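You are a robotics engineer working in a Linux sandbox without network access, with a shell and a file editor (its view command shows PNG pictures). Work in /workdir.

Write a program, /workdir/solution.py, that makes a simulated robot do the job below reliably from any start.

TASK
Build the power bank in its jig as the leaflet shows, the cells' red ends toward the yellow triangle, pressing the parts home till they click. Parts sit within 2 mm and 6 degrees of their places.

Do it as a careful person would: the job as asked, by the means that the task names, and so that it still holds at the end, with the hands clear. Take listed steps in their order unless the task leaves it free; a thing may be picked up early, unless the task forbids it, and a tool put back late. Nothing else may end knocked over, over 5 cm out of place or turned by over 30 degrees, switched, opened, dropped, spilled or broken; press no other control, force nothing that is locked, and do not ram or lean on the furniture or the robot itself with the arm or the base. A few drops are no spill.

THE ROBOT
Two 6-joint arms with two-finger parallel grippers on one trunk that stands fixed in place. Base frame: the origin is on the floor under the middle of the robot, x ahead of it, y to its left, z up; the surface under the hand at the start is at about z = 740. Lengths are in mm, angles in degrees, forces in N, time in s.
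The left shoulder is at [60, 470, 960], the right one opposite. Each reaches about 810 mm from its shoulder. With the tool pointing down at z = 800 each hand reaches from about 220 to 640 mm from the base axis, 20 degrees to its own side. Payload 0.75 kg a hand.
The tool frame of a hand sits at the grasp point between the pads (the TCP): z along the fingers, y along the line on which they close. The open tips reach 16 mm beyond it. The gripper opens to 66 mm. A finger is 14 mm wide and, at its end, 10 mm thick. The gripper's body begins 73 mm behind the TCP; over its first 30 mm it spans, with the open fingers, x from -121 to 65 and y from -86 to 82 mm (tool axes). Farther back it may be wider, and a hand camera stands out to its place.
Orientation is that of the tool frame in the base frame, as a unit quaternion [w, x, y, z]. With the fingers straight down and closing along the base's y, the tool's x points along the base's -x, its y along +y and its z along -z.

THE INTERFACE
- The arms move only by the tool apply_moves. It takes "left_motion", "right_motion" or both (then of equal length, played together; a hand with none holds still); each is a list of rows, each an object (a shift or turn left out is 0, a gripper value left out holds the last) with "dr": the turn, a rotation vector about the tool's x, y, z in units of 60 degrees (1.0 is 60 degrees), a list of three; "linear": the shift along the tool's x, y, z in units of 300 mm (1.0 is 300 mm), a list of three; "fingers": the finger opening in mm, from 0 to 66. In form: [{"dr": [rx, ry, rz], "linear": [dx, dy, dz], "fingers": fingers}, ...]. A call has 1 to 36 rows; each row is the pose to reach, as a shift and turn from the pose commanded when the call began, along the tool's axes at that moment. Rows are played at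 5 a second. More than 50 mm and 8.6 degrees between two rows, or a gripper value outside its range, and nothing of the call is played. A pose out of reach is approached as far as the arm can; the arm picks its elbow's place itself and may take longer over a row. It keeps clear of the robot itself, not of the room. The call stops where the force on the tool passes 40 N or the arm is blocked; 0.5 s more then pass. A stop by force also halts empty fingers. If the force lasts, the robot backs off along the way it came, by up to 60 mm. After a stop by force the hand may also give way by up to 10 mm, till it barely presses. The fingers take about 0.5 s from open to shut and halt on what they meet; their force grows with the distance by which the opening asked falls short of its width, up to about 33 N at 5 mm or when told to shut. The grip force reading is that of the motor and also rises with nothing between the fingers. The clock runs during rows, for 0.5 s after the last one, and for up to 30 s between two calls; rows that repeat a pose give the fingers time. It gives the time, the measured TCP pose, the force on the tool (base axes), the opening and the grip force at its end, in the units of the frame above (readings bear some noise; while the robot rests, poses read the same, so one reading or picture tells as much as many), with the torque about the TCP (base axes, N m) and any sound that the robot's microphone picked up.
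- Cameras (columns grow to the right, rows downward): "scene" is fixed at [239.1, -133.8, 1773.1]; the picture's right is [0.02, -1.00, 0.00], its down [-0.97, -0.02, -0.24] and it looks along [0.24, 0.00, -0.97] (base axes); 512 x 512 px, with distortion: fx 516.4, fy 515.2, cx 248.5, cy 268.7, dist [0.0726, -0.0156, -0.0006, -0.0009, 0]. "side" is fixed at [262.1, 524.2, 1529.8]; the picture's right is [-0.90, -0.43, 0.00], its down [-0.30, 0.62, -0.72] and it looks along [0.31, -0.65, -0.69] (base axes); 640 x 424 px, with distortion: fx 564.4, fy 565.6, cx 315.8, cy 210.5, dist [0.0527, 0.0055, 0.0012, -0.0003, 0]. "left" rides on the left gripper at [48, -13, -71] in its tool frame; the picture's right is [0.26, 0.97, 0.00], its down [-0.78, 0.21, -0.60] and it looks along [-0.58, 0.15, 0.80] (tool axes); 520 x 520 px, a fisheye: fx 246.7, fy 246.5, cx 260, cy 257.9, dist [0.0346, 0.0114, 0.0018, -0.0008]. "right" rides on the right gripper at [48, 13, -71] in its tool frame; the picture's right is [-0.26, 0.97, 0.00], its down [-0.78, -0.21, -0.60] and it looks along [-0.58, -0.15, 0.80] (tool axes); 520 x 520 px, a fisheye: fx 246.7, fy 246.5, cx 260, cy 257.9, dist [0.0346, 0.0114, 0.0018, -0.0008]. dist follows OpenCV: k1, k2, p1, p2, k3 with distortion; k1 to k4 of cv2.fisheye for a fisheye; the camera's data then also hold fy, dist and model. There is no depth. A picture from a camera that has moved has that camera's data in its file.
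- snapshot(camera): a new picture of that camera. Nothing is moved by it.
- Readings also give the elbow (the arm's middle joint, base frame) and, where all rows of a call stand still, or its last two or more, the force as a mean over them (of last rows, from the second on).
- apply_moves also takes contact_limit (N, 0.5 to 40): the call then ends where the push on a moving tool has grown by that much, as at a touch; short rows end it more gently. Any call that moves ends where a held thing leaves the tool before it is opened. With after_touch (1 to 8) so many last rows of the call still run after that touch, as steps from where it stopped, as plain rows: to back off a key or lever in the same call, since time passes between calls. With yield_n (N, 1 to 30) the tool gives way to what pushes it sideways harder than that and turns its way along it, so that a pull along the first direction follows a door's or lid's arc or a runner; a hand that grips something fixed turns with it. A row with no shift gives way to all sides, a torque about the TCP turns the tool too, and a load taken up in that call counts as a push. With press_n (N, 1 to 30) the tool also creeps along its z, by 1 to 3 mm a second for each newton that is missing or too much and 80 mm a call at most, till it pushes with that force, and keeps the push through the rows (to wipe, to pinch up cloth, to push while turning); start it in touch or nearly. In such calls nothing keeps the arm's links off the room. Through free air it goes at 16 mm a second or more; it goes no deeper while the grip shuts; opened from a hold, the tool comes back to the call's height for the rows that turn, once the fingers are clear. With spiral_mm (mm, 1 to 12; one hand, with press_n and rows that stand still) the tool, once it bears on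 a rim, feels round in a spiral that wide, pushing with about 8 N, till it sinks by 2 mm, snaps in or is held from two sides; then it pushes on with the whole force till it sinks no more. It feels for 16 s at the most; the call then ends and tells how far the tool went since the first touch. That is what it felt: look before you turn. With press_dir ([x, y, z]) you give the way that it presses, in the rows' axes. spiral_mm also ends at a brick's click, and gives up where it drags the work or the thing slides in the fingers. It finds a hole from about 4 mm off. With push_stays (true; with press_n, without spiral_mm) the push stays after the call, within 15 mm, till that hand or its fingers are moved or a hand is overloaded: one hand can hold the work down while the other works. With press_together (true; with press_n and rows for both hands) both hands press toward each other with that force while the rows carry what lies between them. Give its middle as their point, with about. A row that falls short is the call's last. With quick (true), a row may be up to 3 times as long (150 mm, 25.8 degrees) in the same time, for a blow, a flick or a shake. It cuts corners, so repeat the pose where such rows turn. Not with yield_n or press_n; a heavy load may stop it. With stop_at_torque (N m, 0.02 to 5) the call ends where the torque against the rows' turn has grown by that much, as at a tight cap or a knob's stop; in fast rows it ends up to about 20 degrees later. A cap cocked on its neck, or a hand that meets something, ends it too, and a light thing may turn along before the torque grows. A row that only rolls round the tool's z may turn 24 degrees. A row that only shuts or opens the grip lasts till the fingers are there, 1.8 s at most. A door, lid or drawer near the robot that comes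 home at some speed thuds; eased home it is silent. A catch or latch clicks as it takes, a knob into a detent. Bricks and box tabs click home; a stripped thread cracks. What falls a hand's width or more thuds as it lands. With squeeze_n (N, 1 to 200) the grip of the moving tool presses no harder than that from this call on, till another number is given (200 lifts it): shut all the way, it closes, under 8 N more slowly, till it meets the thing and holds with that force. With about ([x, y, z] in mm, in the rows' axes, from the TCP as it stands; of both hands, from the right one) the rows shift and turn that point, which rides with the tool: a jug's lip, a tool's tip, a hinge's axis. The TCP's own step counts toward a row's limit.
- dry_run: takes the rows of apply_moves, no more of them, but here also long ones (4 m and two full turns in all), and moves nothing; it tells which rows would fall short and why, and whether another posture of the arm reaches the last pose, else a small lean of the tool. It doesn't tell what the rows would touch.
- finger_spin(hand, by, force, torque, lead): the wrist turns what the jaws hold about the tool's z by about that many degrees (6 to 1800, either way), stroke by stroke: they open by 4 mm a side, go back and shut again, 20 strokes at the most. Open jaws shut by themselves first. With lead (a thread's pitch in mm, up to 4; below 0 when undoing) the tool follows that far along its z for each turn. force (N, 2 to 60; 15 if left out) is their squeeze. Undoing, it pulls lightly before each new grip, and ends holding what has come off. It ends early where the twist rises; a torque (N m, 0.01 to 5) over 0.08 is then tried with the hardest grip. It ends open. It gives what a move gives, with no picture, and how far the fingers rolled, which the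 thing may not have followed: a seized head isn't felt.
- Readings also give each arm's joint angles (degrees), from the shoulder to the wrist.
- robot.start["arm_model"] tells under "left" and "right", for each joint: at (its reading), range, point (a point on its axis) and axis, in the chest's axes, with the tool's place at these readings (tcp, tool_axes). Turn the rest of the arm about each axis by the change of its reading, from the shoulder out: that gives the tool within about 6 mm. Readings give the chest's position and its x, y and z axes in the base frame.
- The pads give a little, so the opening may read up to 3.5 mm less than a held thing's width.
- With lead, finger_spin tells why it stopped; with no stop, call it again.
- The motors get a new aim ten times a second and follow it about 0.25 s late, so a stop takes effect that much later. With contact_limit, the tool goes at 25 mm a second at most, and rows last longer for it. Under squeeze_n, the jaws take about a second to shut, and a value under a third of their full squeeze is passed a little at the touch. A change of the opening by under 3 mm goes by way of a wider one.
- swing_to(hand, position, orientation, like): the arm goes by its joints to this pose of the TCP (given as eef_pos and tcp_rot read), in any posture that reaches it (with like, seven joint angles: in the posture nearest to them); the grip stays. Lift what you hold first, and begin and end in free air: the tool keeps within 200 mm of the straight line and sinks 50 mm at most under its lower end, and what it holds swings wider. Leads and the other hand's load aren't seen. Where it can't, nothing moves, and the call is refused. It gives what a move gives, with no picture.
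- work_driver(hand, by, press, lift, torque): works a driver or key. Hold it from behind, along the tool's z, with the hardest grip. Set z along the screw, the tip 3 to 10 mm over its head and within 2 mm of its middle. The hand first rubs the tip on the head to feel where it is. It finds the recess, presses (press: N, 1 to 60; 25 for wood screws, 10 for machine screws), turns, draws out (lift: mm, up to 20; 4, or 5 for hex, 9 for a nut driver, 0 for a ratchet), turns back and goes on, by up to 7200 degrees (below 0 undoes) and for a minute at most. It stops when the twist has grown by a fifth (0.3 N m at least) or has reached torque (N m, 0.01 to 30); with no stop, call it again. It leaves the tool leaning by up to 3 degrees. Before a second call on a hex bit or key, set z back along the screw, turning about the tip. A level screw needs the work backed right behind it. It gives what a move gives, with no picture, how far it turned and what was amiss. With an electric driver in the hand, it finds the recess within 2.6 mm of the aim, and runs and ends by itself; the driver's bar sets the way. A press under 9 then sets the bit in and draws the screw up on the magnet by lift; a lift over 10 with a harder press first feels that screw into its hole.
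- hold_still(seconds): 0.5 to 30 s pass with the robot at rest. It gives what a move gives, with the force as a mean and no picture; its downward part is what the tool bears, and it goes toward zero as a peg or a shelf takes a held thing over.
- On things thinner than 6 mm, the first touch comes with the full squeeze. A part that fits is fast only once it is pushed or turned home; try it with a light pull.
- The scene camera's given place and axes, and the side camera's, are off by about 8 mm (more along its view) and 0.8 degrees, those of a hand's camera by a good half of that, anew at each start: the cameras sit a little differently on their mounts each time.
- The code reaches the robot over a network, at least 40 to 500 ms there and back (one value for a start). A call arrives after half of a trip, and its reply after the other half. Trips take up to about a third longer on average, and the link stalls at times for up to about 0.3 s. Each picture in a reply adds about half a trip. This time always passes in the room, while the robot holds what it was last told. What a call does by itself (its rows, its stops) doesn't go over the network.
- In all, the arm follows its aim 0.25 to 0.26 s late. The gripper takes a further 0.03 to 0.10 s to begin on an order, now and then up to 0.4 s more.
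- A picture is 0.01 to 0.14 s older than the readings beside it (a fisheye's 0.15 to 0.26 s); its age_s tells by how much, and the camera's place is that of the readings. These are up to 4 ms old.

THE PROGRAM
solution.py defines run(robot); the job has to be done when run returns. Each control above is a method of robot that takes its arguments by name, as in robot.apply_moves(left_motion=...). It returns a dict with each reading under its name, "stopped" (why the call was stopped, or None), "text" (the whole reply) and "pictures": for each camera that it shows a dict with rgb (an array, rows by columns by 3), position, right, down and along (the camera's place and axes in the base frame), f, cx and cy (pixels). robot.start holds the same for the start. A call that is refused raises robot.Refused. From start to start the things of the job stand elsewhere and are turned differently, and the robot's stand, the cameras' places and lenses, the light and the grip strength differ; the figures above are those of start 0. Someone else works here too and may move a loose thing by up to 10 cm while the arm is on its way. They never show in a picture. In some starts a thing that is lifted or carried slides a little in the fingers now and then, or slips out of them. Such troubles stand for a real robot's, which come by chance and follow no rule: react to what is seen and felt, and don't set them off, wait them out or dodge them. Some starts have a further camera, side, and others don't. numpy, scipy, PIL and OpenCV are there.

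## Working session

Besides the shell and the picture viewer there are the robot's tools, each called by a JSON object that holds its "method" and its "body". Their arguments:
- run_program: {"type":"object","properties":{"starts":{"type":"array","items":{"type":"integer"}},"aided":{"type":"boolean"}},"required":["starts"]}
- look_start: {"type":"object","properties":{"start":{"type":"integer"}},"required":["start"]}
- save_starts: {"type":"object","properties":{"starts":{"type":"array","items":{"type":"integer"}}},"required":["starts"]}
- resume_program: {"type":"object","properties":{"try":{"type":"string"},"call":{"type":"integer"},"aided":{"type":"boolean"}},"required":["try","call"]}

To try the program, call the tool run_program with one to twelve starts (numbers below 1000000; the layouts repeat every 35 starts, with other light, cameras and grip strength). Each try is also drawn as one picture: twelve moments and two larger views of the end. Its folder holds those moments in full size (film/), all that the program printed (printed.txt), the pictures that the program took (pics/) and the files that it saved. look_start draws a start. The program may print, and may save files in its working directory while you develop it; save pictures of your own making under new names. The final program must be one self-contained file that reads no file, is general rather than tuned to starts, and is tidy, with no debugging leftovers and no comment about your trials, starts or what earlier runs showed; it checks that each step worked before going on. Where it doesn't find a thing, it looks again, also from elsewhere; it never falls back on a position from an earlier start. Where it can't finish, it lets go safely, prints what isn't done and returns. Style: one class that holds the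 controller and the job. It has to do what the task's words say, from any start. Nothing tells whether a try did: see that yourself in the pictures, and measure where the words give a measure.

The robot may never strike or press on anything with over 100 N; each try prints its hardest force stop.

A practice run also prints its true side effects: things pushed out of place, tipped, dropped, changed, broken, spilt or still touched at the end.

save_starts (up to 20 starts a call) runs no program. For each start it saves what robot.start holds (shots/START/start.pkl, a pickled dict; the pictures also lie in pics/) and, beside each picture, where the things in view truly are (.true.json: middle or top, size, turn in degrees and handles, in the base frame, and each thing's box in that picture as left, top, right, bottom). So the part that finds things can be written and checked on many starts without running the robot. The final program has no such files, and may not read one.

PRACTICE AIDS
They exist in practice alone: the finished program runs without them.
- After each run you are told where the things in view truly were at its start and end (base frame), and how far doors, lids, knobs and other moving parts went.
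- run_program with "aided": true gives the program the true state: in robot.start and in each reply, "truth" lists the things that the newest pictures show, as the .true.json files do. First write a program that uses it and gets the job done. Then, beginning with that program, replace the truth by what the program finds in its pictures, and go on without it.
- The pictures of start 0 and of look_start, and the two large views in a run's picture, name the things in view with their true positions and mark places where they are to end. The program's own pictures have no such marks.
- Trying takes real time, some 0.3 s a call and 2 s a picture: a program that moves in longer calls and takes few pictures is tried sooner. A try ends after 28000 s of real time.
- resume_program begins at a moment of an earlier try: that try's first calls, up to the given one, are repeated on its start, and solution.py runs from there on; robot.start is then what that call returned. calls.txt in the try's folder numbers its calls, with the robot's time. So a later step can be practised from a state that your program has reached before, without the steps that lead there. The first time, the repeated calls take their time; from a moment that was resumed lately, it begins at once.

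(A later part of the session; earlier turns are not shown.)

```bash
cd /workdir; cat src/k_job.py
```

```text
    # ---------------------------------------------------------------- handling

    def refit(self, part, views, sigma, search=0.0):
        """Corrects a part's pose by pictures; tells how well it matches them."""
        found = fit(views, [body(part.model, part.pose)], self.scenery(part), shift(*part.pose[:3, 3]), sigma, search,
                    (8, 5, 3, 2) if search else (5, 3, 2))
        if found.score > POOR_MATCH:
            part.pose = found.motion @ part.pose
        return found.score

    def track(self, part, views, sigma, search=0.0):
        """Makes sure that a loose part lies about where it is thought to."""
        part.last_seen = part.pose
        for view in views:
            self.aim_view(view)
        score = self.refit(part, views, sigma, search)
        leniency = min(0.05 * self.step.mishaps, 0.2)
        moved = score < POOR_MATCH - leniency
        if score < SURE_MATCH and not moved:
            found = self.locate(part, views, part.pose)
            moved = found.score > score + 0.2 + leniency and not same_room(part.model, found.pose, part.pose)
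        if moved:
            self.lose(part)
            raise Mishap(f"the {part.name} is not where it was")
        if part.model is CELL:
            part.pose = red_end_first(views, part.pose)

    def has_dropped(self, arm):
        return arm.held and arm.gap < max(arm.held.grip.width - 3.5, 0.8)

    def refit_held(self, arm, view, leant_on=False):
        """Corrects the place of a part in the fingers; tells whether it has slid far from its grip.

        A part that has been leant on may have pivoted between the pads.
        """
        part, tool = arm.held, self.hand(arm)
        if self.has_dropped(arm):
            raise Mishap(f"the {part.name} has slipped out")
        group, others, handle = [body(part.model, part.pose)], self.scenery(part), tool @ shift(*part.grip.touch)
        best = fit([view], group, others, handle, spread(0.7, 0.2, 0.5, 0.4, 1.5, 0.6), 0, (5, 3, 2))
        if leant_on:
            steps, sigma, margin = [np.eye(6)[4] * 3 / part.model.high.max()], spread(0.7, 0.2, 0.5, 0.4, 10, 0.6), 0.05
        else:
            steps, sigma, margin = np.diag(spread(4, 0, 3, 0, 10, 0))[[0, 2, 4]], spread(6, 0.4, 4, 1.5, 15, 3), 0.12
        if leant_on or best.score < SURE_MATCH:
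            trials = [fit([view], group, others, handle, sigma, 0, (7, 4, 3, 2), step * times)
                      for step, times in product(steps, (1, -1, 2, -2))]
            other = max(trials, key=lambda trial: (trial.score - 0.3) * trial.count)
            best = other if other.score > best.score + margin else best
        if best.score > POOR_MATCH:
            part.pose = best.motion @ part.pose
            part.in_hand = inverse(tool) @ part.pose
        slide = untwist(shift(*-part.grip.touch) @ part.in_hand @ part.grip.pose @ shift(*part.grip.touch))
        slid = np.linalg.norm(slide[:3]) > 3 or np.linalg.norm(slide[3:]) > 7 * DEG
        if slid:
            part.grip = Record(**dict(vars(part.grip), pose=inverse(part.in_hand)))
        return slid

    def seat_of(self, part):
        """Where a part belongs."""
        shell = self.parts[0]
        if part is shell or not shell.done:
            return self.jig.pose @ shift(z=BED) @ part.seat
        return shell.pose @ inverse(shell.seat) @ part.seat

    def refit_assembly(self, view, point):
        """Corrects the pose of the jig, as seen near a point, and that of what is built so far in it."""
        built = [part for part in self.parts if part.done]
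        for things, sigma in (([self.jig] + built, spread(1, 1, 1, 0.3, 0.3, 0.3)),
                              (built, spread(0.2, 0.2, 0.01, 0.01, 0.01, 0.1))):
            if things:
                group, others = [body(thing.model, thing.pose) for thing in things], self.scenery(*things)
                found = fit([view], group, others, shift(*point), sigma, 0, (4, 3, 2), rigid=things is not built)
                for thing in things:
                    thing.pose = found.motion @ thing.pose if found.score > POOR_MATCH else thing.pose

    def ground_error(self, arm, tool):
        """Feels with the open fingers, if there is room, how much higher than expected the ground under a pose is."""
        relief = relief_of(self.scenery())
        depths = finger_overlap(relief, tool, arm.gap)
        landed, errors = shift(z=depths[0]) @ tool, [np.inf, np.inf]
        cramped = np.ptp(depths) > 0.3 or hand_overlap(relief, landed) > 0
        if cramped or depths[0] < -16 or not self.reaches(arm, shift(z=-9) @ landed):
            return 0.0
        with suppress(Mishap):
            for depth in (-1, 1.5, 4, 6.5, 9):
                self.move(arm, shift(z=-depth) @ landed, stride=1.5, free=False)
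                errors.append(-finger_overlap(relief, self.hand(arm), arm.gap)[0])
                if errors[-1] + depth > 2.5 and errors[-2 if errors[-1] < 2 else -3] - errors[-1] < 0.8:
                    return errors[-1] + 0.2 if errors[-1] < 6 else 0.0
        return 0.0

    def close_on(self, part, hold):
        """Brings the fingers around a part and shuts them; does nothing more if the part has moved."""
        arm, grip = hold.arm, hold.grip
        twin, planned, views = inverse(part.pose) @ hold.pose, part.pose, []
        self.take_turn(arm)
        for height, gap, sigma, search in ((40, max(hold.gap, 50), spread(4, 4, 0.5, 2, 2, 5), 6),
                                           (14, hold.gap, spread(1.5, 1.5, 0.4, 1, 1, 2), 0)):
            self.travel(arm, shift(z=height) @ part.pose @ twin @ grip.pose, gap)
            views.append(self.look(arm))
            part.pose = self.grounded(part, part.pose)
            self.track(part, views, keeping_level(part.pose, sigma), search)
            twin = min(part.kind.twins @ twin, key=lambda one: np.abs((part.pose @ one - hold.pose)[:3, :3]).sum())
            moved = max(apart(part.kind, part.pose, planned)) > 7
            if moved or not self.reaches(arm, shift(z=14) @ part.pose @ twin @ grip.pose):
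                return False
        if lies_level(part.pose) and TIP - grip.touch[2] < 3:
            error = self.ground_error(arm, part.pose @ twin @ grip.pose)
            if abs(error) > 0.3:
                part.pose = self.grounded(part, part.pose, error)
                self.refit(part, views, spread(2, 2, 0.2, 0.2, 0.2, 1), 3)
        part.pose = part.pose @ twin
        self.step.tried.append((arm, part.pose @ grip.pose))
        self.step.misses += 1
        miss = self.settle(arm, part.pose @ grip.pose, grip.touch, 0.7)
        if np.linalg.norm(miss) > 3 or miss[2] > max(TIP - grip.touch[2], 1.5):
            self.lose(part)
            raise Mishap(f"the fingers do not get around the {part.name}")
        self.set_gap(arm, 0, squeeze_n=part.kind.squeeze)
        return True

    def let_be(self, part, hold):
        """Gives up a part that the fingers have not got hold of."""
        self.set_gap(hold.arm, hold.gap)
        self.lose(part)
        raise Mishap(f"the fingers missed the {part.name}")

    def pick(self, part, hold):
        """Takes a part and lifts it; tells whether it is held as planned."""
        arm, grip = hold.arm, hold.grip
        if not self.close_on(part, hold):
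            return False
        if abs(arm.gap - grip.width + 0.8) > 2.5 or arm.gap < 0.8:
            self.let_be(part, hold)
        self.step.misses, contact = 0, shift(*grip.touch)
        slip = untwist(inverse(self.hand(arm) @ contact) @ part.pose @ grip.pose @ contact) * (1, 0, 1, 0, 1, 0)
        arm.held, part.grip, part.home = part, grip, part.home if self.lies_on_jig(part) else part.pose
        part.in_hand = contact @ twist(slip) @ inverse(grip.pose @ contact)
        self.move(arm, shift(z=25) @ self.hand(arm), stride=6)
        return not self.refit_held(arm, self.look(arm))

    def release(self, arm, gap):
        """Opens the fingers a little, draws them up and opens them wide."""
        if arm.held:
            arm.held.pose, arm.held = self.hand(arm) @ arm.held.in_hand, None
        self.set_gap(arm, gap)
        self.move(arm, shift(z=28) @ self.hand(arm), stride=5)
        self.set_gap(arm, 60)

    def set_down(self, part, hold):
        arm, tilted = hold.arm, abs(part.pose[2, 2] - hold.place[2, 2]) > 0.5
        self.travel(arm, shift(z=14) @ hold.pose @ inverse(part.in_hand))
        if self.refit_held(arm, self.look(arm)):
            return
        goal = hold.pose @ inverse(part.in_hand)
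        self.move(arm, shift(z=5) @ goal, stride=2)
        self.move(arm, shift(z=-1.2) @ goal, stride=1, free=False)
        if self.miss(arm, goal, hold.grip.touch)[2] > 1:
            self.move(arm, shift(z=-3) @ goal, stride=1, free=False)
        if self.miss(arm, goal, hold.grip.touch)[2] > 5:
            if self.doubt(arm, goal) > 1:
                self.put_aside(arm)
            self.step.tried.append((arm, goal))
            raise Mishap(f"the {part.name} cannot be set down")
        self.release(arm, hold.gap)
        part.pose = shift(*(part.pose - hold.pose)[:2, 3]) @ hold.place
        if tilted:
            self.lose(part)
        else:
            self.track(part, [self.look(arm)], spread(3, 3, 0.5, 0.2, 0.2, 5), 5)

    def work_in(self, arm, goal, low):
        """Takes a held part past the rim of its seat and down to a height; goal gives the tool's pose for a height."""
        part = arm.held
        rim, foot = part.kind.rim, apply(part.in_hand, (0, 0, part.model.low[2]))
        self.move(arm, goal(rim + 11), stride=3)
        path = self.line(arm, arm.joints, self.solve(arm, goal(rim + 2.5)), 1.2)
        self.glide(arm, path + self.line(arm, path[-1], self.solve(arm, goal(rim - 2)), 0.8), free=False, holds=1)
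        height = rim
        for attempt in range(4):
            self.wiggle(arm, goal(height - 2), foot, 2 * part.model.high.max(), 2 * attempt + self.step.mishaps)
            if not self.clicked and self.miss(arm, goal(height), foot)[2] < -2.2:
                self.move(arm, goal(low - 0.8), stride=0.8, free=False)
            height = self.miss(arm, goal(0), foot)[2]
            if self.clicked or height < low + 2:
                break

    def lower_over(self, arm, goal):
        """Lowers the upper shell over the panels in one move, in circles too small to lever them out."""
        part, tries = arm.held, self.step.mishaps
        rim, foot = part.kind.rim, apply(part.in_hand, (0, 0, part.model.low[2]))
        nudge = shift(*(self.step.nudge * self.jig.pose[:3, 0]))
        self.move(arm, nudge @ goal(rim + 11), stride=3)
        approach = self.line(arm, arm.joints, self.solve(arm, nudge @ goal(rim + 2.5)), 1.2)
        path = np.array([self.solve(arm, nudge @ goal(height)) for height in np.linspace(rim + 2.3, rim - 5, 30)])
        radii = min(1.2 + 0.06 * tries, 1.7) * np.interp(np.arange(30), (0, 3, 25, 29), (0, 1, 1, 0))
        path += self.wrist_turns(arm, path[0], foot, circles(radii, 2 * part.model.high[0], 2.4 * tries))
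        self.glide(arm, approach + list(path), free=False)

    def is_caught(self, arm, low):
        """Whether an end of a held part rests on its seat's rim; the upper shell's aim shifts toward its high end."""
        part, view = arm.held, self.look(arm)
        self.refit_held(arm, view, leant_on=True)
        self.refit_assembly(view, self.seat_of(part)[:3, 3])
        if part.model is UPPER_SHELL and abs(part.pose[2, 0]) > 0.02:
            self.step.nudge = np.clip(self.step.nudge + 0.5 * np.sign(part.pose[2, 0]), -1, 1)
        return apart(part.kind, part.pose, self.seat_of(part))[1] > max(part.kind.rim - 1.5, low + 1.5)

    def turn_over(self, part):
        """Takes a part that does not click to be the other way round, if that cannot be seen."""
        alike = part.kind.alike
        if alike is not None:
            part.pose = part.last_seen = part.pose @ alike
            part.doubtful = True
        if alike is not None and self.holder(part):
            part.in_hand, part.grip = part.in_hand @ alike, in_stances([alike], [part.grip])[0]

    def insert(self, part, hold):
        """Puts a held part into its seat. One that may be the wrong way round is pushed home before it is let go."""
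        arm, sort, touch, cover = hold.arm, part.kind, hold.grip.touch, part.model is UPPER_SHELL
        twin, low = inverse(self.seat_of(part)) @ hold.pose, max(hold.rise, sort.rest)
        foot = apply(self.seat_of(part), skin(part.model.corners, 2))
        entry = sort.rim or max(overlap(relief_of(self.scenery(part))[1:2], foot)[0] + 1.5, low, sort.rest + 3)

        def goal(height):
            return shift(z=height) @ self.seat_of(part) @ twin @ inverse(part.in_hand)

        for height in (entry + 15, entry + (7 if sort.rim else 3)):
            self.travel(arm, goal(height))
            view = self.look(arm)
            if self.refit_held(arm, view):
                return
            self.refit_assembly(view, self.seat_of(part)[:3, 3])
        if not cover or self.step.mishaps > 6:
            self.step.tried.append((arm, goal(0)))
        if cover:
            self.lower_over(arm, goal)
            blocked = self.is_caught(arm, low) or self.loose > 0
        elif sort.rim:
            self.work_in(arm, goal, low)
            blocked = not self.clicked and self.is_caught(arm, low)
        else:
            self.settle(arm, goal(entry), touch, 0.45)
            if not self.clicked:
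                self.move(arm, goal(low - 0.8), stride=0.8, free=False)
            blocked = self.miss(arm, goal(low), touch)[2] > 3.5
        uncertain = part.doubtful and sort.alike is not None and self.step.refusals < 4
        on_trial = uncertain and not blocked and hold.rise < 2.5
        if on_trial:
            self.bear_down(arm, goal(0), touch, min(sort.force, 16))
        if (blocked or on_trial) and not self.clicked:
            self.move(arm, goal(entry + 10), stride=1.5)
            self.step.refusals += on_trial
            if on_trial and self.step.refusals % 2 == 0:
                self.turn_over(part)
            raise Mishap(f"the {part.name} does not go in")
        self.release(arm, hold.gap)
        if not self.clicked:
            view = self.look(arm)
            self.refit_assembly(view, self.seat_of(part)[:3, 3])
            part.pose = shift(z=sort.rest) @ self.seat_of(part)
            self.track(part, [view], spread(1, 1, 1.5, 1, 1, 2))

    def drag_free(self, part, drag):
        """Drags or rolls a part under the fingertips."""
        arm, planned = drag.arm, part.pose
        self.take_turn(arm)
        self.travel(arm, shift(z=25) @ drag.pose, 50)
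        self.track(part, [self.look(arm)], spread(4, 4, 0.5, 0.2, 0.2, 4), 6)
        drag.pose = shift(*(part.pose - planned)[:3, 3]) @ drag.pose
        self.step.tried.append((arm, drag.pose))
        self.lose(part)
        self.reach_down(drag, -2.5)
        self.move(arm, shift(*(drag.course - 2.5 * UP)) @ drag.pose, stride=1.5, free=False)
        part.last_seen = shift(*drag.course / 2) @ part.last_seen
        self.release(arm, 0)

    def turn_free(self, part, hold):
        """Shuts the fingers askew on a part, which turns it, and puts it on free ground."""
        arm = hold.arm
        if self.close_on(part, hold):
            if arm.gap < 2:
                self.let_be(part, hold)
            arm.held, part.grip, part.home = part, Record(**dict(vars(hold.grip), width=arm.gap)), None
            part.in_hand = inverse(self.hand(arm)) @ spun(part.pose, hold.skew)
            self.move(arm, shift(z=25) @ self.hand(arm), stride=6)
            self.put_aside(arm)

    def dislodge(self, part):
        """Moves a part that cannot be taken as it lies; a way to do so costs more each time it is tried."""
        step, drag, hold = self.step, self.best_drag(part), self.turning_hold(part)
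        if hold.cost + 40 * step.turns < drag.cost + 40 * step.drags:
            step.turns += 1
            self.turn_free(part, hold)
        elif np.isfinite(drag.cost):
            step.drags += 1
            self.drag_free(part, drag)
        elif part.kind.press and step.searches % 2 and apart(part.kind, part.pose, self.seat_of(part))[0] < 10:
            step.searches += 1
            self.press_home(part)
        else:
            step.searches += 1
            self.lose(part)
            raise Mishap(f"the {part.name} lies where the hands cannot take it")

    def carry(self, part):
        """Makes the next move with a part: to its seat, to a better spot, or only so that it can be taken."""
        for self.step.daring in (False, True):
            holds = self.plan(part)
            if holds:
                break
        if self.holder(part) and not holds:
            self.put_aside(self.holder(part))
        elif not holds or self.step.misses > 2 and not self.holder(part):
            self.step.misses = -1
            self.dislodge(part)
        elif self.holder(part) or self.pick(part, holds[0]):
            (self.insert if holds[1].seating else self.set_down)(part, holds[1])

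    def put_aside(self, arm):
        """Lowers a held part where it was taken, or onto free ground, or else where it is, and lets it go."""
        part = arm.held
        relief = relief_of(self.scenery(part))
        part.pose = self.hand(arm) @ part.in_hand
        spots = [part.home] * (part.home is not None) + self.free_spots(part, relief, FLAT[:1])
        for spot in spots + [part.pose]:
            pose = shift(*(spot - part.pose)[:2, 3]) @ spun(part.pose, heading(spot) - heading(part.pose))
            pose = shift(z=overlap(relief[:1], apply(pose, surface(part.model, 2)))[0]) @ pose
            tool = pose @ inverse(part.in_hand)
            tool = shift(z=max(finger_overlap(relief, tool, arm.gap)[1], hand_overlap(relief, tool), 0)) @ tool
            if np.isfinite(self.strain(arm, tool)):
                self.travel(arm, shift(z=10) @ tool)
                self.move(arm, tool, stride=2, free=False)
                break
        self.release(arm, min(arm.gap + 8, 66))
        self.lose(part)

    def reach_down(self, touch, height, offset=(0, 0)):
        """Brings shut fingers straight down to a height over the pose of a touch, and an offset beside it."""
        self.take_turn(touch.arm)
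        self.travel(touch.arm, shift(*offset, height + 15) @ touch.pose, 0)
        self.settle(touch.arm, shift(*offset, height + 5) @ touch.pose, touch.touch, 0.8)
        self.move(touch.arm, shift(*offset, height) @ touch.pose, stride=1, free=False)

    def press(self, part):
        """Presses on a part that lies in its seat till it clicks; tells how high above the seat it is left.

        A delicate part is met by the fingers' edge, on a line near the middle of the charge board.
        A part that stands too high is wiggled, except for the upper shell, which would lever the panels out.
        """
        sort, seat, point = part.kind, self.seat_of(part), part.kind.press
        ways = [way for yaw in (0, 45, 90, 135) for way in grips(0, yaw, point, 0, 20 * sort.delicate, 1)]
        ways += grips(0, 90, point, 0, 0, 1, (8, 16, 24, 32)) * sort.delicate
        touch = self.fingertip(ways, seat, self.relief_around(part))
        if np.isinf(touch.cost):
            raise Mishap(f"the {part.name} cannot be pressed")
        arm, height = touch.arm, np.clip(apply(part.pose - seat, point)[2], sort.rest, 12)
        offset = np.clip(apply(part.pose - seat, point)[:2], -2, 2)
        self.step.tried.append((arm, touch.pose))
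        if not part.done:
            self.lose(part)
        self.reach_down(touch, height - 1, offset if np.linalg.norm(offset) > 1 and not sort.delicate else (0, 0))
        if height < sort.rest + 3:
            self.bear_down(arm, touch.pose, touch.touch, sort.force)
        height = self.miss(arm, touch.pose, touch.touch)[2]
        if not self.clicked and height > sort.rest + 1.5 and part.model is not UPPER_SHELL:
            self.wiggle(arm, shift(z=height - 0.3) @ touch.pose, touch.touch, 60, self.step.presses)
            stuck = self.miss(arm, touch.pose, touch.touch)[2] > height - 1.5
            self.bear_down(arm, touch.pose, touch.touch, sort.force / (2 if stuck and sort.rim else 1))
            height = self.miss(arm, touch.pose, touch.touch)[2]
        self.move(arm, shift(z=28) @ touch.pose, stride=5)
        return height

    def press_home(self, part):
        """Presses a part; one that has sunk a long way is home even if no click was heard."""
        self.step.presses += 1
        if -3 < self.press(part) < part.kind.rest - 5 and not self.clicked:
            self.clicks, self.step.clicked = self.clicks + 1, True

    def lift_a_little(self, part):
        """Lifts a part by a few mm in its seat and lets it go again."""
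        hold = self.easiest_hold(part, part.pose, self.relief_around(part))
        if np.isinf(hold.cost):
            raise Mishap(f"the {part.name} cannot be taken in its seat")
        arm, touch, grip = hold.arm, hold.grip.touch, inverse(part.pose) @ hold.pose @ hold.grip.pose
        self.take_turn(arm)
        self.travel(arm, shift(z=14) @ part.pose @ grip, hold.gap)
        self.refit_assembly(self.look(arm), part.pose[:3, 3])
        self.settle(arm, part.pose @ grip, touch, 0.5)
        self.set_gap(arm, 0, squeeze_n=10)
        tool = self.hand(arm)
        for height in (2.5, 4, 5.5, 7):
            if self.miss(arm, tool, touch)[2] < 2.5:
                self.move(arm, shift(z=height) @ tool, stride=0.8, free=False)
        self.release(arm, hold.gap)

    def mend(self):
        """Makes the parts that have popped out click in again; under the upper shell, only that can be pressed."""
        step, built = self.step, {part.name: part for part in self.parts if part.done}
        for lifted, pressed in [(None, "upper shell")] if "upper shell" in built else REMEDIES:
            if self.loose > 0 and pressed in built and (lifted is None or lifted in built):
                self.step = new_step()
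                try:
                    if lifted:
                        self.lift_a_little(built[lifted])
                    if not self.clicked:
                        self.press(built[pressed])
                except Mishap:
                    self.recover()
        self.step = step
        self.given_up += max(self.loose, 0)
```

```bash
cd /workdir; cat src/h_control.py src/l_run.py
```

```text
# ------------------------------------------------------------ controller and job

CALIBRATION_SPREAD = np.r_[1.5, 2, 2, 2.5, 2.5, 2.5, 1, 1, 1, 4, 4, 4, 0.6, 0.6, 0.6]
STATE_SPREAD = np.r_[CALIBRATION_SPREAD, CALIBRATION_SPREAD, 20, 20, 3, 20, 20, 3]
CRUISE = 835.0
MIDDLE = np.array([400.0, -100.0])
DETOUR_COST = 4.0
SURE_MATCH, GOOD_MATCH, POOR_MATCH = 0.65, 0.52, 0.35
LEAST_MERIT, HIGH_MERIT = 8.0, 32.0
NOTHING = Record(merit=-np.inf, score=0.0, pose=None)

# Where each arm takes the pictures that calibrate it: offsets from the jig or the parts board, and a yaw.
LEFT_STOPS = ((0, -20, 170, 0), (-60, 0, 90, -90), (0, 20, 80, -170), (-80, -60, 130, 70), (40, 0, 80, 0),
              (-50, 0, 70, -30))
RIGHT_STOPS = ((-40, -40, 190, 0), (-100, -100, 100, 90), (80, -120, 100, 170), (-100, 60, 130, -70), (60, -60, 90, 0),
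               (-120, -120, 80, 30))


def cheapest_route(taking, leaving):
    """The cost and the steps of the cheapest way from place 0 to place 1.

    The arguments hold a cost for each place and each way to hold. A step tells whether
    the part is left or taken, at which place, and in which way.
    """
    rest = np.where(np.arange(len(taking)) == 1, 0, np.inf)
    for _ in range(4):
        onward = (leaving + rest[:, None]).min(0) + DETOUR_COST
        rest = (taking + onward).min(1)
        rest[1] = 0
    steps, place = [], 0
    while place != 1 and np.isfinite(rest[place]):
        way = (taking[place] + onward).argmin()
        goal = (leaving[:, way] + rest).argmin()
        steps, place = steps + [(0, place, way), (1, goal, way)], goal
    return rest[0], steps


def new_step():
    """The record of what happens while one part is built in."""
    return Record(clicked=False, daring=False, tried=[], nudge=0.0, presses=0, refusals=0, searches=0, mishaps=0,
                  misses=0, turns=0, drags=0)


def circles(radii, length, phase):
    """Offsets in x, y and yaw by which a part of some length circles about its place."""
    beats = np.arange(len(radii))
    return radii[:, None] * np.c_[np.cos(0.85 * beats + phase), np.sin(0.85 * beats + phase),
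                                  np.sin(0.53 * beats + phase) / length / DEG]


class Mishap(Exception):
    """A step did not go as planned."""


class PowerBankBuilder:
    """Drives the two arms and does the job."""

    def __init__(self, robot):
        self.robot = robot
        self.left, self.right = self.arms = [self.new_arm("left", 1, 0), self.new_arm("right", -1, 15)]
        self.jig = Record(name="jig", model=JIG, pose=None, slots=slice(30, 33))
        self.tray = Record(name="parts board", model=TRAY, pose=None, slots=slice(33, 36))
        self.state, self.covariance = np.zeros(36), np.diag(STATE_SPREAD ** 2)
        self.parts = [Record(name=name, kind=KINDS[name], model=KINDS[name].model, seat=shift(*place), pose=None,
                             last_seen=None, home=None, done=False, doubtful=False, in_hand=None, grip=None)
                      for name, *place in STEPS]
        self.obstacles, self.first_tones = [], {}
        self.calibrated, self.step, self.clicks, self.given_up = False, new_step(), 0, 0
        self.note(robot.start)

    def new_arm(self, name, side, first_slot):
        start = self.robot.start
        shoulder = np.round(np.add(start["arm_model"][name]["point"][1], start["chest position"]))
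        return Record(name=name, side=side, shoulder=shoulder, slots=slice(first_slot, first_slot + 15),
                      command=read_pose(start, name), joints=None, gap=66.0, force=None, held=None, parked=False,
                      lead=np.zeros(6), bias=np.zeros(6))

    # ------------------------------------------------------------------ motion

    def note(self, reply):
        """Takes over the readings of a reply.

        A part clicks home with a snap and comes out again with a pop. The upper shell is let go
        above its catch, so a snap while it is held is that of a part under it.
        """
        heard = str(reply.get("heard"))
        self.clicks += heard.count("snap") - heard.count("pop")
        covering = any(arm.held and arm.held.model is UPPER_SHELL for arm in self.arms)
        self.step.clicked |= "snap" in heard and not covering
        for arm in self.arms:
            if arm.name + "_eef_pos" in reply:
                arm.joints = joint_angles(arm.shoulder, read_pose(reply, arm.name))
                arm.gap, arm.force = reply[arm.name + "_finger_gap"], np.array(reply[arm.name + "_force"])
        return reply

    @property
    def clicked(self):
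        return self.step.clicked

    @property
    def loose(self):
        """How many of the parts that were built in have popped out again."""
        return sum(part.done for part in self.parts if part.kind.press) - self.clicks - self.given_up

    def hand(self, arm, joints=None, state=None):
        """Where the tool truly is."""
        joints = arm.joints if joints is None else joints
        calibration = (self.state if state is None else state)[arm.slots]
        return tool_pose(arm.shoulder, joints + joint_errors(calibration, joints))

    def holder(self, part):
        return next((arm for arm in self.arms if arm.held is part), None)

    def solve(self, arm, pose):
        """The motor angles that truly bring the tool to a pose."""
        links = joint_angles(arm.shoulder, pose)
        calibration = self.state[arm.slots]
        return links - joint_errors(calibration, links - joint_errors(calibration, links))

    def reaches(self, arm, pose):
        return within_reach(self.solve(arm, pose))

    def aim(self, arm, joints):
        """The command under which the motors come to rest at these angles."""
        return joints + droop(joints) + FRICTION * arm.lead + arm.bias

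    def synchronise(self, arm):
        """Gives the arm an absolute command, from which the relative ones are reckoned."""
        arm.lead, arm.bias = np.zeros(6), np.zeros(6)
        arm.command = tool_pose(arm.shoulder, self.aim(arm, arm.joints))
        with suppress(self.robot.Refused):
            self.note(self.robot.swing_to(hand=arm.name, position=arm.command[:3, 3].tolist(),
                                          orientation=quaternion(arm.command)))

    def play(self, arm, aims, gap=None, **options):
        """Commands the motors through a list of joint angles."""
        path = [arm.command]
        for aim in aims:
            last = path[-1]
            step = untwist(inverse(last) @ tool_pose(arm.shoulder, aim))
            count = int(max(np.linalg.norm(step[:3]) / 46, np.linalg.norm(step[3:]) / DEG / 8)) + 1
            path += [last @ twist(step * (index + 1) / count) for index in range(count)]
        for begin in range(1, len(path), 20):
            poses = path[begin:begin + 20]
            steps = [untwist(inverse(arm.command) @ pose) for pose in poses]
            rows = [dict(linear=(step[:3] / 300).tolist(), dr=(step[3:] / DEG / 60).tolist()) for step in steps]
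            if gap is not None:
                rows = [dict(row, fingers=float(gap)) for row in rows]
            try:
                reply = self.note(self.robot.apply_moves(**{arm.name + "_motion": rows}, **options))
            except self.robot.Refused as refusal:
                raise Mishap(f"a move of the {arm.name} arm was refused: {refusal}") from refusal
            arm.command = poses[-1]
            if reply["stopped"]:
                arm.command = read_pose(reply, arm.name)
                raise Mishap(f"the {arm.name} arm was stopped: {reply['stopped']}")

    def glide(self, arm, path, gap=None, free=True, holds=2, start=None):
        """Follows joint angles, leading each motor by its friction; coming down in free air, it learns the rest."""
        aims, last = [], arm.joints if start is None else start
        falling = np.diff([self.hand(arm, joints)[2, 3] for joints in ([last] + path)[-2:]]) < 0
        for joints in path:
            arm.lead = np.clip(arm.lead + (joints - last) / 0.005, -1, 1)
            aims.append(self.aim(arm, joints))
            last = joints
        self.play(arm, aims + aims[-1:] * holds, gap)
        if free and falling:
            arm.bias = arm.bias + 0.45 * np.clip(last - arm.joints, -3, 3)
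            if np.abs(arm.bias).max() > 1.8:
                self.synchronise(arm)

    def line(self, arm, start, goal, stride):
        """Joint angles along which the tool goes straight, while its roll joint turns evenly."""
        first, last = self.hand(arm, start), self.hand(arm, goal)
        lean = np.arccos(np.clip(first[:3, 2] @ last[:3, 2], -1, 1)) / DEG
        swing = np.abs(goal - start)[[0, 3, 5]].sum() + lean
        count = int(np.ceil(max(np.linalg.norm((last - first)[:3, 3]) / stride, swing / 6.5, 1)))
        path = []
        for share in np.arange(1, count + 1) / count:
            pose = self.hand(arm, start + share * (goal - start))
            pose[:3, 3] = (first + share * (last - first))[:3, 3]
            joints = self.solve(arm, pose)
            path.append(joints if joints[2] > min(start[2], goal[2]) - 3 else start + share * (goal - start))
        return path

    def move(self, arm, *poses, stride=35.0, gap=None, free=True):
        path, start = [], arm.joints
        for pose in poses:
            path += self.line(arm, start, self.solve(arm, pose), stride)
            start = path[-1]
        self.glide(arm, path, gap, free)

    def swing_in(self, arm, pose, point, rise=5.0, free=True):
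        """Comes down on a pose slowly, rocking about a point of the tool so that no joint sticks."""
        pivot = shift(*apply(pose, point)) @ turn(z=self.solve(arm, pose)[0])
        start = self.solve(arm, shift(z=rise) @ pivot @ turn(x=1.1, y=-1.1) @ inverse(pivot) @ pose)
        path = self.line(arm, arm.joints, start, 3.0) + self.line(arm, start, self.solve(arm, pose), rise / 7.5)
        self.glide(arm, path, free=free, holds=3)

    def miss(self, arm, pose, point):
        """How far a point of the tool is from where a pose has it."""
        return apply(self.hand(arm), point) - apply(pose, point)

    def settle(self, arm, pose, point, tolerance, tries=6):
        """Swings in until a point of the tool is in its place; tells how far off it is left.

        A held part that has come down too far may be about to click, and is not lifted again.
        """
        for attempt in range(tries):
            miss = self.miss(arm, pose, point)
            sunk, blocked = arm.held and miss[2] < -2 and np.hypot(*miss[:2]) < 1.3, attempt > 1 and miss[2] > 4.5
            if self.clicked or sunk or blocked or np.linalg.norm(miss * (1, 1, 0.6)) < tolerance:
                break
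            self.swing_in(arm, pose, point)
            tolerance *= 1.15
        return self.miss(arm, pose, point)

    def above(self, arm, pose, height=CRUISE):
        """A pose at a height over another, drawn in toward the shoulder as far as needed."""
        inward = unit((arm.shoulder - pose[:3, 3]) * (1, 1, 0))
        for step in range(0, 120, 10):
            raised = shift(*(step * inward + UP * max(height - pose[2, 3], 0))) @ pose
            if self.reaches(arm, raised):
                break
        return raised

    def way_out(self, arm, pose, height):
        """The poses that lead up from a pose, and back from the leaflets to where the hand can turn."""
        raised = self.above(arm, pose, height)
        limit = min([np.inf] + [thing.model.low[0] - 100 for thing in self.obstacles if thing.model.high[2] > CRUISE])
        drawn = shift(min(limit - raised[0, 3], 0)) @ raised
        return [raised, drawn] if raised[0, 3] > limit + 5 and self.reaches(arm, drawn) else [raised]

    def crossing(self, arm, pose, height):
        """The poses by which the hand gets from where it is to above a pose, at a height."""
        return self.way_out(arm, self.hand(arm), height) + self.way_out(arm, pose, height)[::-1]

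    def carrying_height(self, arm, pose):
        """How low a held part can be carried to a pose, so that it does not fall far if it slips."""
        relief = [np.maximum(heights, TABLE + 26) for heights in relief_of(self.scenery(arm.held))]
        load = apply(arm.held.in_hand, skin(arm.held.model.corners, 8))
        stops = [self.solve(arm, stop) for stop in self.crossing(arm, pose, CRUISE)]
        path = stops[:1] + [joints for ends in zip(stops, stops[1:]) for joints in self.line(arm, *ends, 8)]
        excess = [max(overlap(relief[3:], apply(tool, load))[0], finger_overlap(relief[1:], tool, arm.gap)[2],
                      hand_overlap(relief, tool)) for tool in (self.hand(arm, joints) for joints in path)]
        return CRUISE + min(max(excess) + 14, 0)

    def travel(self, arm, pose, gap=None):
        """Goes up, across and down to a pose."""
        here = self.hand(arm)
        if np.hypot(*(pose - here)[:2, 3]) < 15 and np.linalg.norm(untwist(inverse(here) @ pose)[3:]) < 10 * DEG:
            self.move(arm, pose, stride=12, gap=gap)
        elif arm.held:
            self.move(arm, *self.crossing(arm, pose, self.carrying_height(arm, pose)), pose, stride=12, gap=gap)
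        else:
            self.move(arm, *self.crossing(arm, pose, CRUISE), pose, stride=30, gap=gap)

    def park(self, arm):
        if not arm.parked:
            self.travel(arm, shift(300, arm.side * 600, 900) @ DOWN)
            arm.parked = True

    def take_turn(self, arm):
        """Gets the other arm out of the way."""
        self.park(self.right if arm is self.left else self.left)
        arm.parked = False

    def set_gap(self, arm, gap, **options):
        self.play(arm, [joint_angles(arm.shoulder, arm.command)] * 3, gap, **options)

    def wrist_turns(self, arm, joints, point, offsets):
        """The turns of the wrist joints that give a point of the tool offsets in x, y and yaw.

        The wrist follows small orders to which the larger joints stick.
        """
        tools = [self.hand(arm, joints + step) for step in np.eye(7, 6)[3:] * 0.01]
        places = np.array([[*apply(tool, point)[:2], untwist(tool @ inverse(tools[3]))[5] / DEG] for tool in tools])
        return np.array(offsets) @ np.linalg.inv((places[:3] - places[3]) / 0.01) @ np.eye(6)[3:]

    def wiggle(self, arm, pose, point, length, phase):
        """Feels for an opening: a point of the tool circles ever wider about its place in a pose, and sinks by 3 mm."""
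        radii = np.r_[np.linspace(0, 3, 26), 2, 1, 0]
        miss = np.r_[self.miss(arm, pose, point)[:2], untwist(self.hand(arm) @ inverse(pose))[5] / DEG]
        path = np.array([self.solve(arm, shift(z=-depth) @ pose) for depth in np.linspace(0, 3, len(radii))])
        start = np.r_[self.solve(arm, shift(z=0.1) @ pose)[:3], arm.joints[3:]]
        path += self.wrist_turns(arm, path[0], point, circles(radii, length, phase) - miss)
        self.glide(arm, list(path), free=False, start=start)

    def push(self, arm, pose, point, force):
        """Bears down with a point of the tool, which the wrist keeps over the place that a pose gives it."""
        turns = self.wrist_turns(arm, arm.joints, point, [*np.clip(-self.miss(arm, pose, point)[:2], -2.5, 2.5), 0])
        heights = np.array([apply(self.hand(arm, arm.joints + step), point)[2] for step in np.eye(7, 6) * 0.01])
        wind = (heights[6] - heights[:6]) * force / (0.01 * DEG) / STIFFNESS
        arm.lead = np.clip(np.r_[wind[:3], turns[3:]] / 0.1, -1, 1)
        start, goal = joint_angles(arm.shoulder, arm.command), self.aim(arm, arm.joints + turns) + wind
        self.play(arm, [start + (goal - start) * share for share in (0.3, 0.6, 0.8, 1, 1, 1)])

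    def bear_down(self, arm, pose, point, most):
        """Pushes harder and harder, till a part clicks home or the tool has sunk far below a pose."""
        for force in np.linspace(0, most, 7)[1:]:
            if not self.clicked and self.miss(arm, pose, point)[2] > -8:
                self.push(arm, pose, point, force)

    # ----------------------------------------------------------------- the job

    def recover(self):
        """Draws the hands up after a mishap, without what they have lost or what has clicked home."""
        for arm in self.arms:
            if self.has_dropped(arm) or arm.held and self.clicked:
                arm.held.pose = self.hand(arm) @ arm.held.in_hand
                self.lose(arm.held)
                arm.held.doubtful, arm.held = arm.held.model is BUTTON, None
                with suppress(Mishap):
                    self.set_gap(arm, min(arm.gap + 5, 66))
            if not arm.parked:
                with suppress(Mishap):
                    self.play(arm, [joint_angles(arm.shoulder, self.above(arm, arm.command))])
                self.synchronise(arm)

    def lies_on_jig(self, part):
        return (np.abs(apply(inverse(self.jig.pose), part.pose[:3, 3])) < JIG.high + 5)[:2].all()

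    def lies_in_seat(self, part):
        """Whether a part lies near enough to its seat to be pressed home, or in it if it needs no pressing."""
        near = np.less(apart(part.kind, part.pose, self.seat_of(part)), part.kind.leeway).all()
        return near and not self.holder(part)

    def needs_mending(self):
        """Whether a part has popped out, once the indicator is there to press the charge board by."""
        return self.loose > 0 and any(part.done and part.model is INDICATOR for part in self.parts)

    def make_way(self, part):
        """Gets the part of this step out of the way of those that have popped out, and then mends them."""
        if self.holder(part):
            self.put_aside(self.holder(part))
        elif part.model is UPPER_SHELL and self.lies_on_jig(part):
            holds = self.plan(part)
            if not holds:
                raise Mishap(f"the {part.name} cannot be taken off")
            self.pick(part, holds[0])
        else:
            self.mend()

    def advance(self, part):
        """Does the next thing that a part needs; tells whether it is built in."""
        if part.pose is None:
            self.find(part)
        if self.needs_mending():
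            self.make_way(part)
        elif not self.lies_in_seat(part):
            self.step.presses = 0
            self.carry(part)
        elif not part.kind.press:
            return True
        elif self.step.presses < 3:
            self.press_home(part)
        else:
            self.turn_over(part)
            self.carry(part)
            self.step.presses = 0
        return False

    def build_in(self, part):
        """Brings a part to its seat and presses it home, whatever happens on the way."""
        self.step, checked, trouble = new_step(), 0, "it does not go home"
        self.choose_among_equals(part)
        for _ in range(40):
            try:
                if self.step.mishaps >= checked + 2 and not self.holder(part):
                    checked = self.step.mishaps
                    self.take_stock()
                if self.advance(part):
                    part.pose = self.bedded(part)
                    return
            except Mishap as mishap:
                self.step.mishaps, trouble = self.step.mishaps + 1, mishap
                self.recover()
            if self.clicked and not self.holder(part):
                part.pose = self.seat_of(part)
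                return
            if self.step.searches > 4:
                break
        raise Mishap(f"the {part.name} is not built in: {trouble}")

    def bedded(self, shell):
        """The pose of the lower shell, taken to lie flat in the jig."""
        seat = self.seat_of(shell)
        return seat @ twist(untwist(inverse(seat) @ shell.pose) * (1, 1, 0, 0, 0, 1))

    def finish(self):
        """Lets go of whatever is held and takes the hands away."""
        self.recover()
        for arm in self.arms:
            with suppress(Mishap):
                if arm.held:
                    self.put_aside(arm)
            with suppress(Mishap):
                self.park(arm)

    def persist(self, action):
        """Does something, up to three times if it goes wrong."""
        for _ in range(2):
            with suppress(Mishap):
                return action()
            self.recover()
        return action()

    def run(self):
        try:
            self.persist(self.prepare)
            self.persist(self.take_stock)
            for part in self.parts:
                self.build_in(part)
                part.done = True
                if self.needs_mending():
                    self.mend()
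        except (Mishap, self.robot.Refused) as mishap:
            print(f"Stopped: {mishap}.")
        self.finish()
        missing = [part.name for part in self.parts if not part.done]
        missing += ["a part that has popped out of its catch"] * self.given_up
        print("Not built in: " + ", ".join(missing) + "." if missing else "The power bank is built.")


def run(robot):
    PowerBankBuilder(robot).run()
```

```bash
cd /workdir; sed -n 1,110p src/f_grips.py; cat src/c_models.py
```

```text
# ---------------------------------------------------------------------- grips

def skin(corners, spacing):
    """Points all over a solid with eight corners."""
    corners = corners.reshape(2, 2, 2, 3)
    counts = [int(np.linalg.norm(np.diff(corners, axis=axis), axis=-1).max() / spacing) + 2 for axis in range(3)]
    shares = np.array(list(product(*[np.linspace(0, 1, count) for count in counts])))
    shares = shares[((shares == 0) | (shares == 1)).any(1)]
    return np.einsum("in,jn,kn,ijkl->nl", *[np.array([1 - share, share]) for share in shares.T], corners)


def surface(model, spacing):
    """Points all over a part, taken as a block; the upper shell is hollow."""
    return np.vstack([skin(solid, spacing) for solid in (model.solids if model is UPPER_SHELL else [model.corners])])


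WEDGE = np.where(box(0, 1, 0, 1, 0, 1)[:, 2:], box(-1, 9, 0.4, 2, 0, TIP), box(-18.7, 18.9, 4.9, 23.6, -34, 0))
FINGER_SKIN = np.vstack([skin(box(-7, 7, 0, 10, 13, TIP), 1.8), skin(box(-7, 7, 0, 10, -8, 10), 3.6), skin(WEDGE, 5)])
HAND_SKIN = np.vstack([skin(solid, 12) for solid in (
    box(-40, 40, -86, 86, -110, -73), box(30, 65, -33, 33, -100, -62), box(-121, -40, -36, 36, -120, -73),
    box(-22, 29, -61, 61, -73, -38), box(-45, 45, -45, 45, -240, -120))])
HAND_ENDS = np.array([(-121, 0, -73, 1), (65, 0, -62, 1)])
CORNER, GRAIN = np.array([160.0, -520.0]), 0.5
MARGINS = (0.5, 1.5, 3.5, 8.0)
TRUNK_FRONT, TRUNK_TOP = 189.0, 822.0


def relief_of(bodies):
    """Height maps of bodies and of the robot's trunk, each grown sideways by one of the margins."""
    heights = np.full((1320, 1840), TABLE, np.float32)
    heights[:int((TRUNK_FRONT - CORNER[0]) / GRAIN)] = TRUNK_TOP
    for thing in bodies:
        model, (rot, place) = thing.model, (thing.pose[:3, :3], thing.pose[:3, 3])
        for corners, planes in zip(model.solids, np.split(model.planes, model.starts[1:])):
            corners, normals = apply(thing.pose, corners), planes[:, :3] @ rot.T
            cells = np.round((corners[:, :2] - CORNER) / GRAIN).astype(np.int32)
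            low, high = np.clip(cells.min(0), 0, heights.shape), np.clip(cells.max(0) + 1, 0, heights.shape)
            if (high <= low).any() or corners[:, 2].max() <= TABLE:
                continue
            x, y = (CORNER[axis] + GRAIN * np.arange(low[axis], high[axis]) for axis in (0, 1))
            top = np.full(high - low, corners[:, 2].max())
            for normal, offset in zip(normals, planes[:, 3] - normals @ place):
                if normal[2] > 0.1:
                    top = np.minimum(top, -(offset + normal[0] * x[:, None] + normal[1] * y) / normal[2])
            hull = cv2.convexHull((cells - low)[:, ::-1].copy())
            covered = cv2.fillConvexPoly(np.zeros(top.shape, np.uint8), hull, 1)
            window = heights[low[0]:high[0], low[1]:high[1]]
            np.maximum(window, top * covered, out=window, casting="unsafe")
    return [cv2.dilate(heights, np.ones((int(2 * margin / GRAIN) + 1,) * 2, np.uint8)) for margin in MARGINS]


def height_at(heights, points):
    cells = np.clip(((points[..., :2] - CORNER) / GRAIN + 0.5).astype(int), 0, np.array(heights.shape) - 1)
    return heights[cells[..., 0], cells[..., 1]]


def overlap(maps, points):
    """For each height map, how far the points must rise to be above it."""
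    cells = np.clip(((points[:, :2] - CORNER) / GRAIN + 0.5).astype(int), 0, np.array(maps[0].shape) - 1)
    return np.array([(heights[cells[:, 0], cells[:, 1]] - points[:, 2]).max() for heights in maps])


def finger_overlap(relief, tool, gap):
    fingers = FINGER_SKIN + (0, gap / 2, 0)
    return overlap(relief[:3], apply(tool, np.vstack([fingers, fingers * (1, -1, 1)])))


def hand_overlap(relief, tool):
    return overlap(relief[3:], apply(tool, HAND_SKIN))[0] + 4


def apart(sort, first, second):
    """How far the corners of a kind of part lie apart in two poses, on the level and in height."""
    corners = apply(first, sort.model.corners)
    gaps = np.array([np.abs(apply(second @ twin, sort.model.corners) - corners) for twin in sort.twins])
    gaps = gaps[(gaps ** 2).sum((1, 2)).argmin()]
    return np.hypot(gaps[:, 0], gaps[:, 1]).max(), gaps[:, 2].max()


def same_room(model, first, second):
    """Whether a model takes up about the same room in two poses, whichever way round it is."""
    both = np.array([apply(inverse(one) @ other, model.points) for one, other in ((first, second), (second, first))])
    return np.maximum(model.low - both, both - model.high).max() < 3


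def intrusion(model, pose, bodies):
    """How deep the middle of any solid of a model lies in other bodies."""
    middles, depths = apply(pose, [solid.mean(0) for solid in model.solids]), [0.0]
    for thing in bodies:
        heights = thing.model.planes[:, :3] @ apply(inverse(thing.pose), middles).T + thing.model.planes[:, 3:]
        depths.append(-np.maximum.reduceat(heights, thing.model.starts).min())
    return max(depths)


def lengthwise(model, pose):
    """A level pose in the middle of a model, with its x axis along the model's longest side."""
    length = np.argmax((model.high - model.low) * np.hypot(*pose[:2, :3]))
    return shift(*pose[:3, 3]) @ turn(z=np.arctan2(pose[1, length], pose[0, length]) / DEG)


def lies_level(pose):
    return np.abs(pose[2, :3]).max() > np.cos(1.5 * DEG)


def keeping_level(pose, sigma):
    """The spread of a fit in which a part that lies level is expected to stay so."""
    return np.minimum(sigma, spread(99, 99, 99, 0.2, 0.2, 99)) if lies_level(pose) else sigma


def standing(model, pose, level):
# --------------------------------------------------------------------- models
# A part's origin is its middle; built in, its x axis points to the jig's triangle.

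WOOD, BLUE, ORANGE, RUST = (205, 165, 115), (85, 125, 155), (190, 100, 55), (150, 75, 45)
SLATE, GREY, WHITE, BLACK = (72, 78, 88), (92, 93, 95), (215, 210, 198), (42, 41, 42)
YELLOW, GREEN, RED, NAVY = (205, 170, 35), (70, 135, 70), (200, 40, 35), (40, 65, 130)
SILVER, SKY, PAPER = (175, 175, 178), (140, 170, 190), (195, 190, 178)
STAND = 13.0


def part_shape(height, *groups):
    """A shape whose solids are given from its underside up."""
    return shape(*[(colour, *[solid - (0, 0, height / 2) for solid in solids]) for colour, *solids in groups])


def jig_shape():
    end = np.vstack([box(88.4, 94.4, 12.4, 30.4, 12.5, 23.7), box(90.25, 94.4, 12.4, 30.4, 26.5, 26.5)[::2]])
    side = np.vstack([box(76.4, 88.4, 24.4, 30.4, 12.5, 23.7), box(76.4, 88.4, 26.25, 30.4, 26.5, 26.5)[::2]])
    triangle = np.array([(x, y, z) for x, y in ((96, 12), (96, -12), (112.9, 0)) for z in (12.5, 25.4)])
    return shape((SLATE, slab(226.6, 82.8, 0, 12.5)), (GREY, slab(167.6, 31.6, 12.5, 19.4)),
                 (WHITE, *mirrored(end, 0, 1), *mirrored(side, 0, 1)), (YELLOW, triangle))


def cradles_shape():
    rails = [slab(39, 2.2, 5, 9) + (x, y + side, 0) for x, y, side in product((-7.5, -105), (-46, -105.5), (-10, 10))]
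    rails += [slab(2.2, 19.5, 5, 9) + (x + side, -103.3, 0) for x, side in product((124, 70), (-4.8, 4.8))]
    stands = [slab(length, width, 5, STAND) + (x, y, 0) for x, y, length, width in (
        (-52, 108, 141, 28), (-47, 28, 111, 28), (100, 108, 12, 24), (100, 50, 7, 12), (100, -40, 9, 14))]
    return shape((SLATE, *rails, *stands, slab(111, 28, STAND, STAND + 8.8) + (-47, 28, 0)))


def lower_shell_shape():
    ribs = [box(x0, x1, -20.6, 20.6, 2, 11.7)
            for x0, x1 in ((-81.55, -80.4), (-57.95, -56.1), (9.95, 12.36), (78.5, 81.46))]
    signs = [sign + (x, 0, 0) for x in (0, 68.5)
             for mark in (box(-48, -45, 6, 16, 2, 2.05), box(-1, 2, 6, 16, 2, 2.05), box(-4.5, 5.5, 9.5, 12.5, 2, 2.05))
             for sign in mirrored(mark, 1)]
    return part_shape(
        13.4, (RUST, slab(175.8, 45.2, 0, 2), *mirrored(box(-80.4, -57.95, 13, 20.6, 2, 7.7), 1)),
        (ORANGE, *mirrored(box(-87.9, 87.9, 22.6, 23.9, 0, 11.2), 1), *mirrored(box(-80, 80, 20.6, 21.8, 2, 13.4), 1),
         *mirrored(box(86.4, 87.9, 17.5, 22.6, 2, 11.2), 0, 1), *ribs, box(-56.1, 78.5, -1.45, 1.45, 2, 11.1)),
        (BLACK, *signs))


def upper_shell_shape():
    roof = [box(*extent, 8.8, 10.8) for extent in (
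        (-87.9, -75.5, -23.9, 23.9), (-62.8, 87.9, -23.9, 23.9), (-75.5, -62.8, 17.2, 23.9),
        (-75.5, -62.8, -7, -3.5), (-75.5, -62.8, -23.9, -17), (-75.5, -74.3, -17, -7), (-64.1, -62.8, -17, -7))]
    return part_shape(10.8, (ORANGE, *roof, *mirrored(box(-87.9, 87.9, 22.4, 23.9, 0, 8.8), 1),
                             *mirrored(box(86.4, 87.9, 17.4, 22.4, 0, 8.8), 0, 1)))


def panel_shape(colour, *marks):
    return part_shape(18.6, (colour, slab(6, 33.9, 0, 18.6), slab(1.6, 38.7, 0, 18.6)), *marks)


def finger_shapes(side):
    """The wedge of a finger and the bulk behind it, with the tip on the closing plane."""
    wedge = np.vstack([box(-5, 5, 0, 1.5, 16, 16)[::2], box(-22.7, 14.85, 4.9, 23.6, -34, -34)[::2]])
    bulk = [box(-26, 17, 4.9, 27.5, -75, -34), rod((9.5, 5), (9.5, 27.5), axis=1, at=(15.5, 0, -49))]
    return [shape((BLACK, *[solid * (1, side, 1) + (4, 0, 0) for solid in solids])) for solids in ([wedge], bulk)]


FINGERS = {side: finger_shapes(side) for side in (1, -1)}
DESK = shape((WOOD, box(100, 1300, -1500, 1500, TABLE - 40, TABLE)))
MAT = shape((WOOD, slab(120, 120, -10, 0)))
BACKDROP = shape(((150, 145, 135), box(-3000, 3000, -3000, 3000, 100, 200)))
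JIG = jig_shape()
TRAY = shape((BLUE, slab(299.2, 279.2, 0, 5, 8)))
CRADLES = cradles_shape()
LOWER_SHELL = lower_shell_shape()
UPPER_SHELL = upper_shell_shape()
CELL = shape((GREEN, rod((8.75, -32.3), (8.75, 25), axis=0)), (RED, rod((8.75, 25), (8.75, 32.3), axis=0)),
             (WOOD, rod((4.3, 32.3), (4.3, 32.35), axis=0), rod((8.7, -32.35), (8.7, -32.3), axis=0)))
CHARGE_BOARD = part_shape(
    5, (NAVY, slab(22, 40, 0, 1.6)), (SILVER, rod((2.2, 1.6), (2.2, 5), at=(0, -12, 0))),
    (BLACK, *mirrored(box(6.1, 7.15, -4.3, 18, 1.6, 1.9), 0), box(-7.15, 7.15, -4.3, -3.2, 1.6, 1.9),
     box(-7.15, 7.15, 16.9, 18, 1.6, 1.9)))
BUTTON = part_shape(15, (BLACK, rod((4.5, 0), (4.5, 14.2), (3.8, 15))))
INDICATOR = part_shape(9.6, (WHITE, slab(12, 20, 0, 9)), (BLACK, slab(10.2, 18.1, 9, 9.05)),
                       (SKY, *[box(-3.6, 3.6, y - 1.5, y + 1.5, 9.05, 9.1) for y in (-6.3, -2.1, 2.1, 6.3)]))
TORCH_PANEL = panel_shape(WHITE, (YELLOW, *[box(3, 3.1, y - 3, y + 3, 6.3, 12.3) for y in (-10, 0, 10)]))
PORT_PANEL = panel_shape(BLACK, (SILVER, box(-3.1, -3, 0, 14.2, 5.6, 12.6), box(-3.1, -3, -13.4, -3.6, 6.9, 11.3)),
                         (NAVY, box(-3.15, -3.1, 1.2, 13, 6.8, 11.4)),
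                         (BLACK, box(-3.15, -3.1, -12.2, -4.8, 8.1, 10.1)))
WINDOW = part_shape(3, (BLACK, slab(17, 25, 1.8, 3, 2), slab(12, 20, 0, 1.8)))
```

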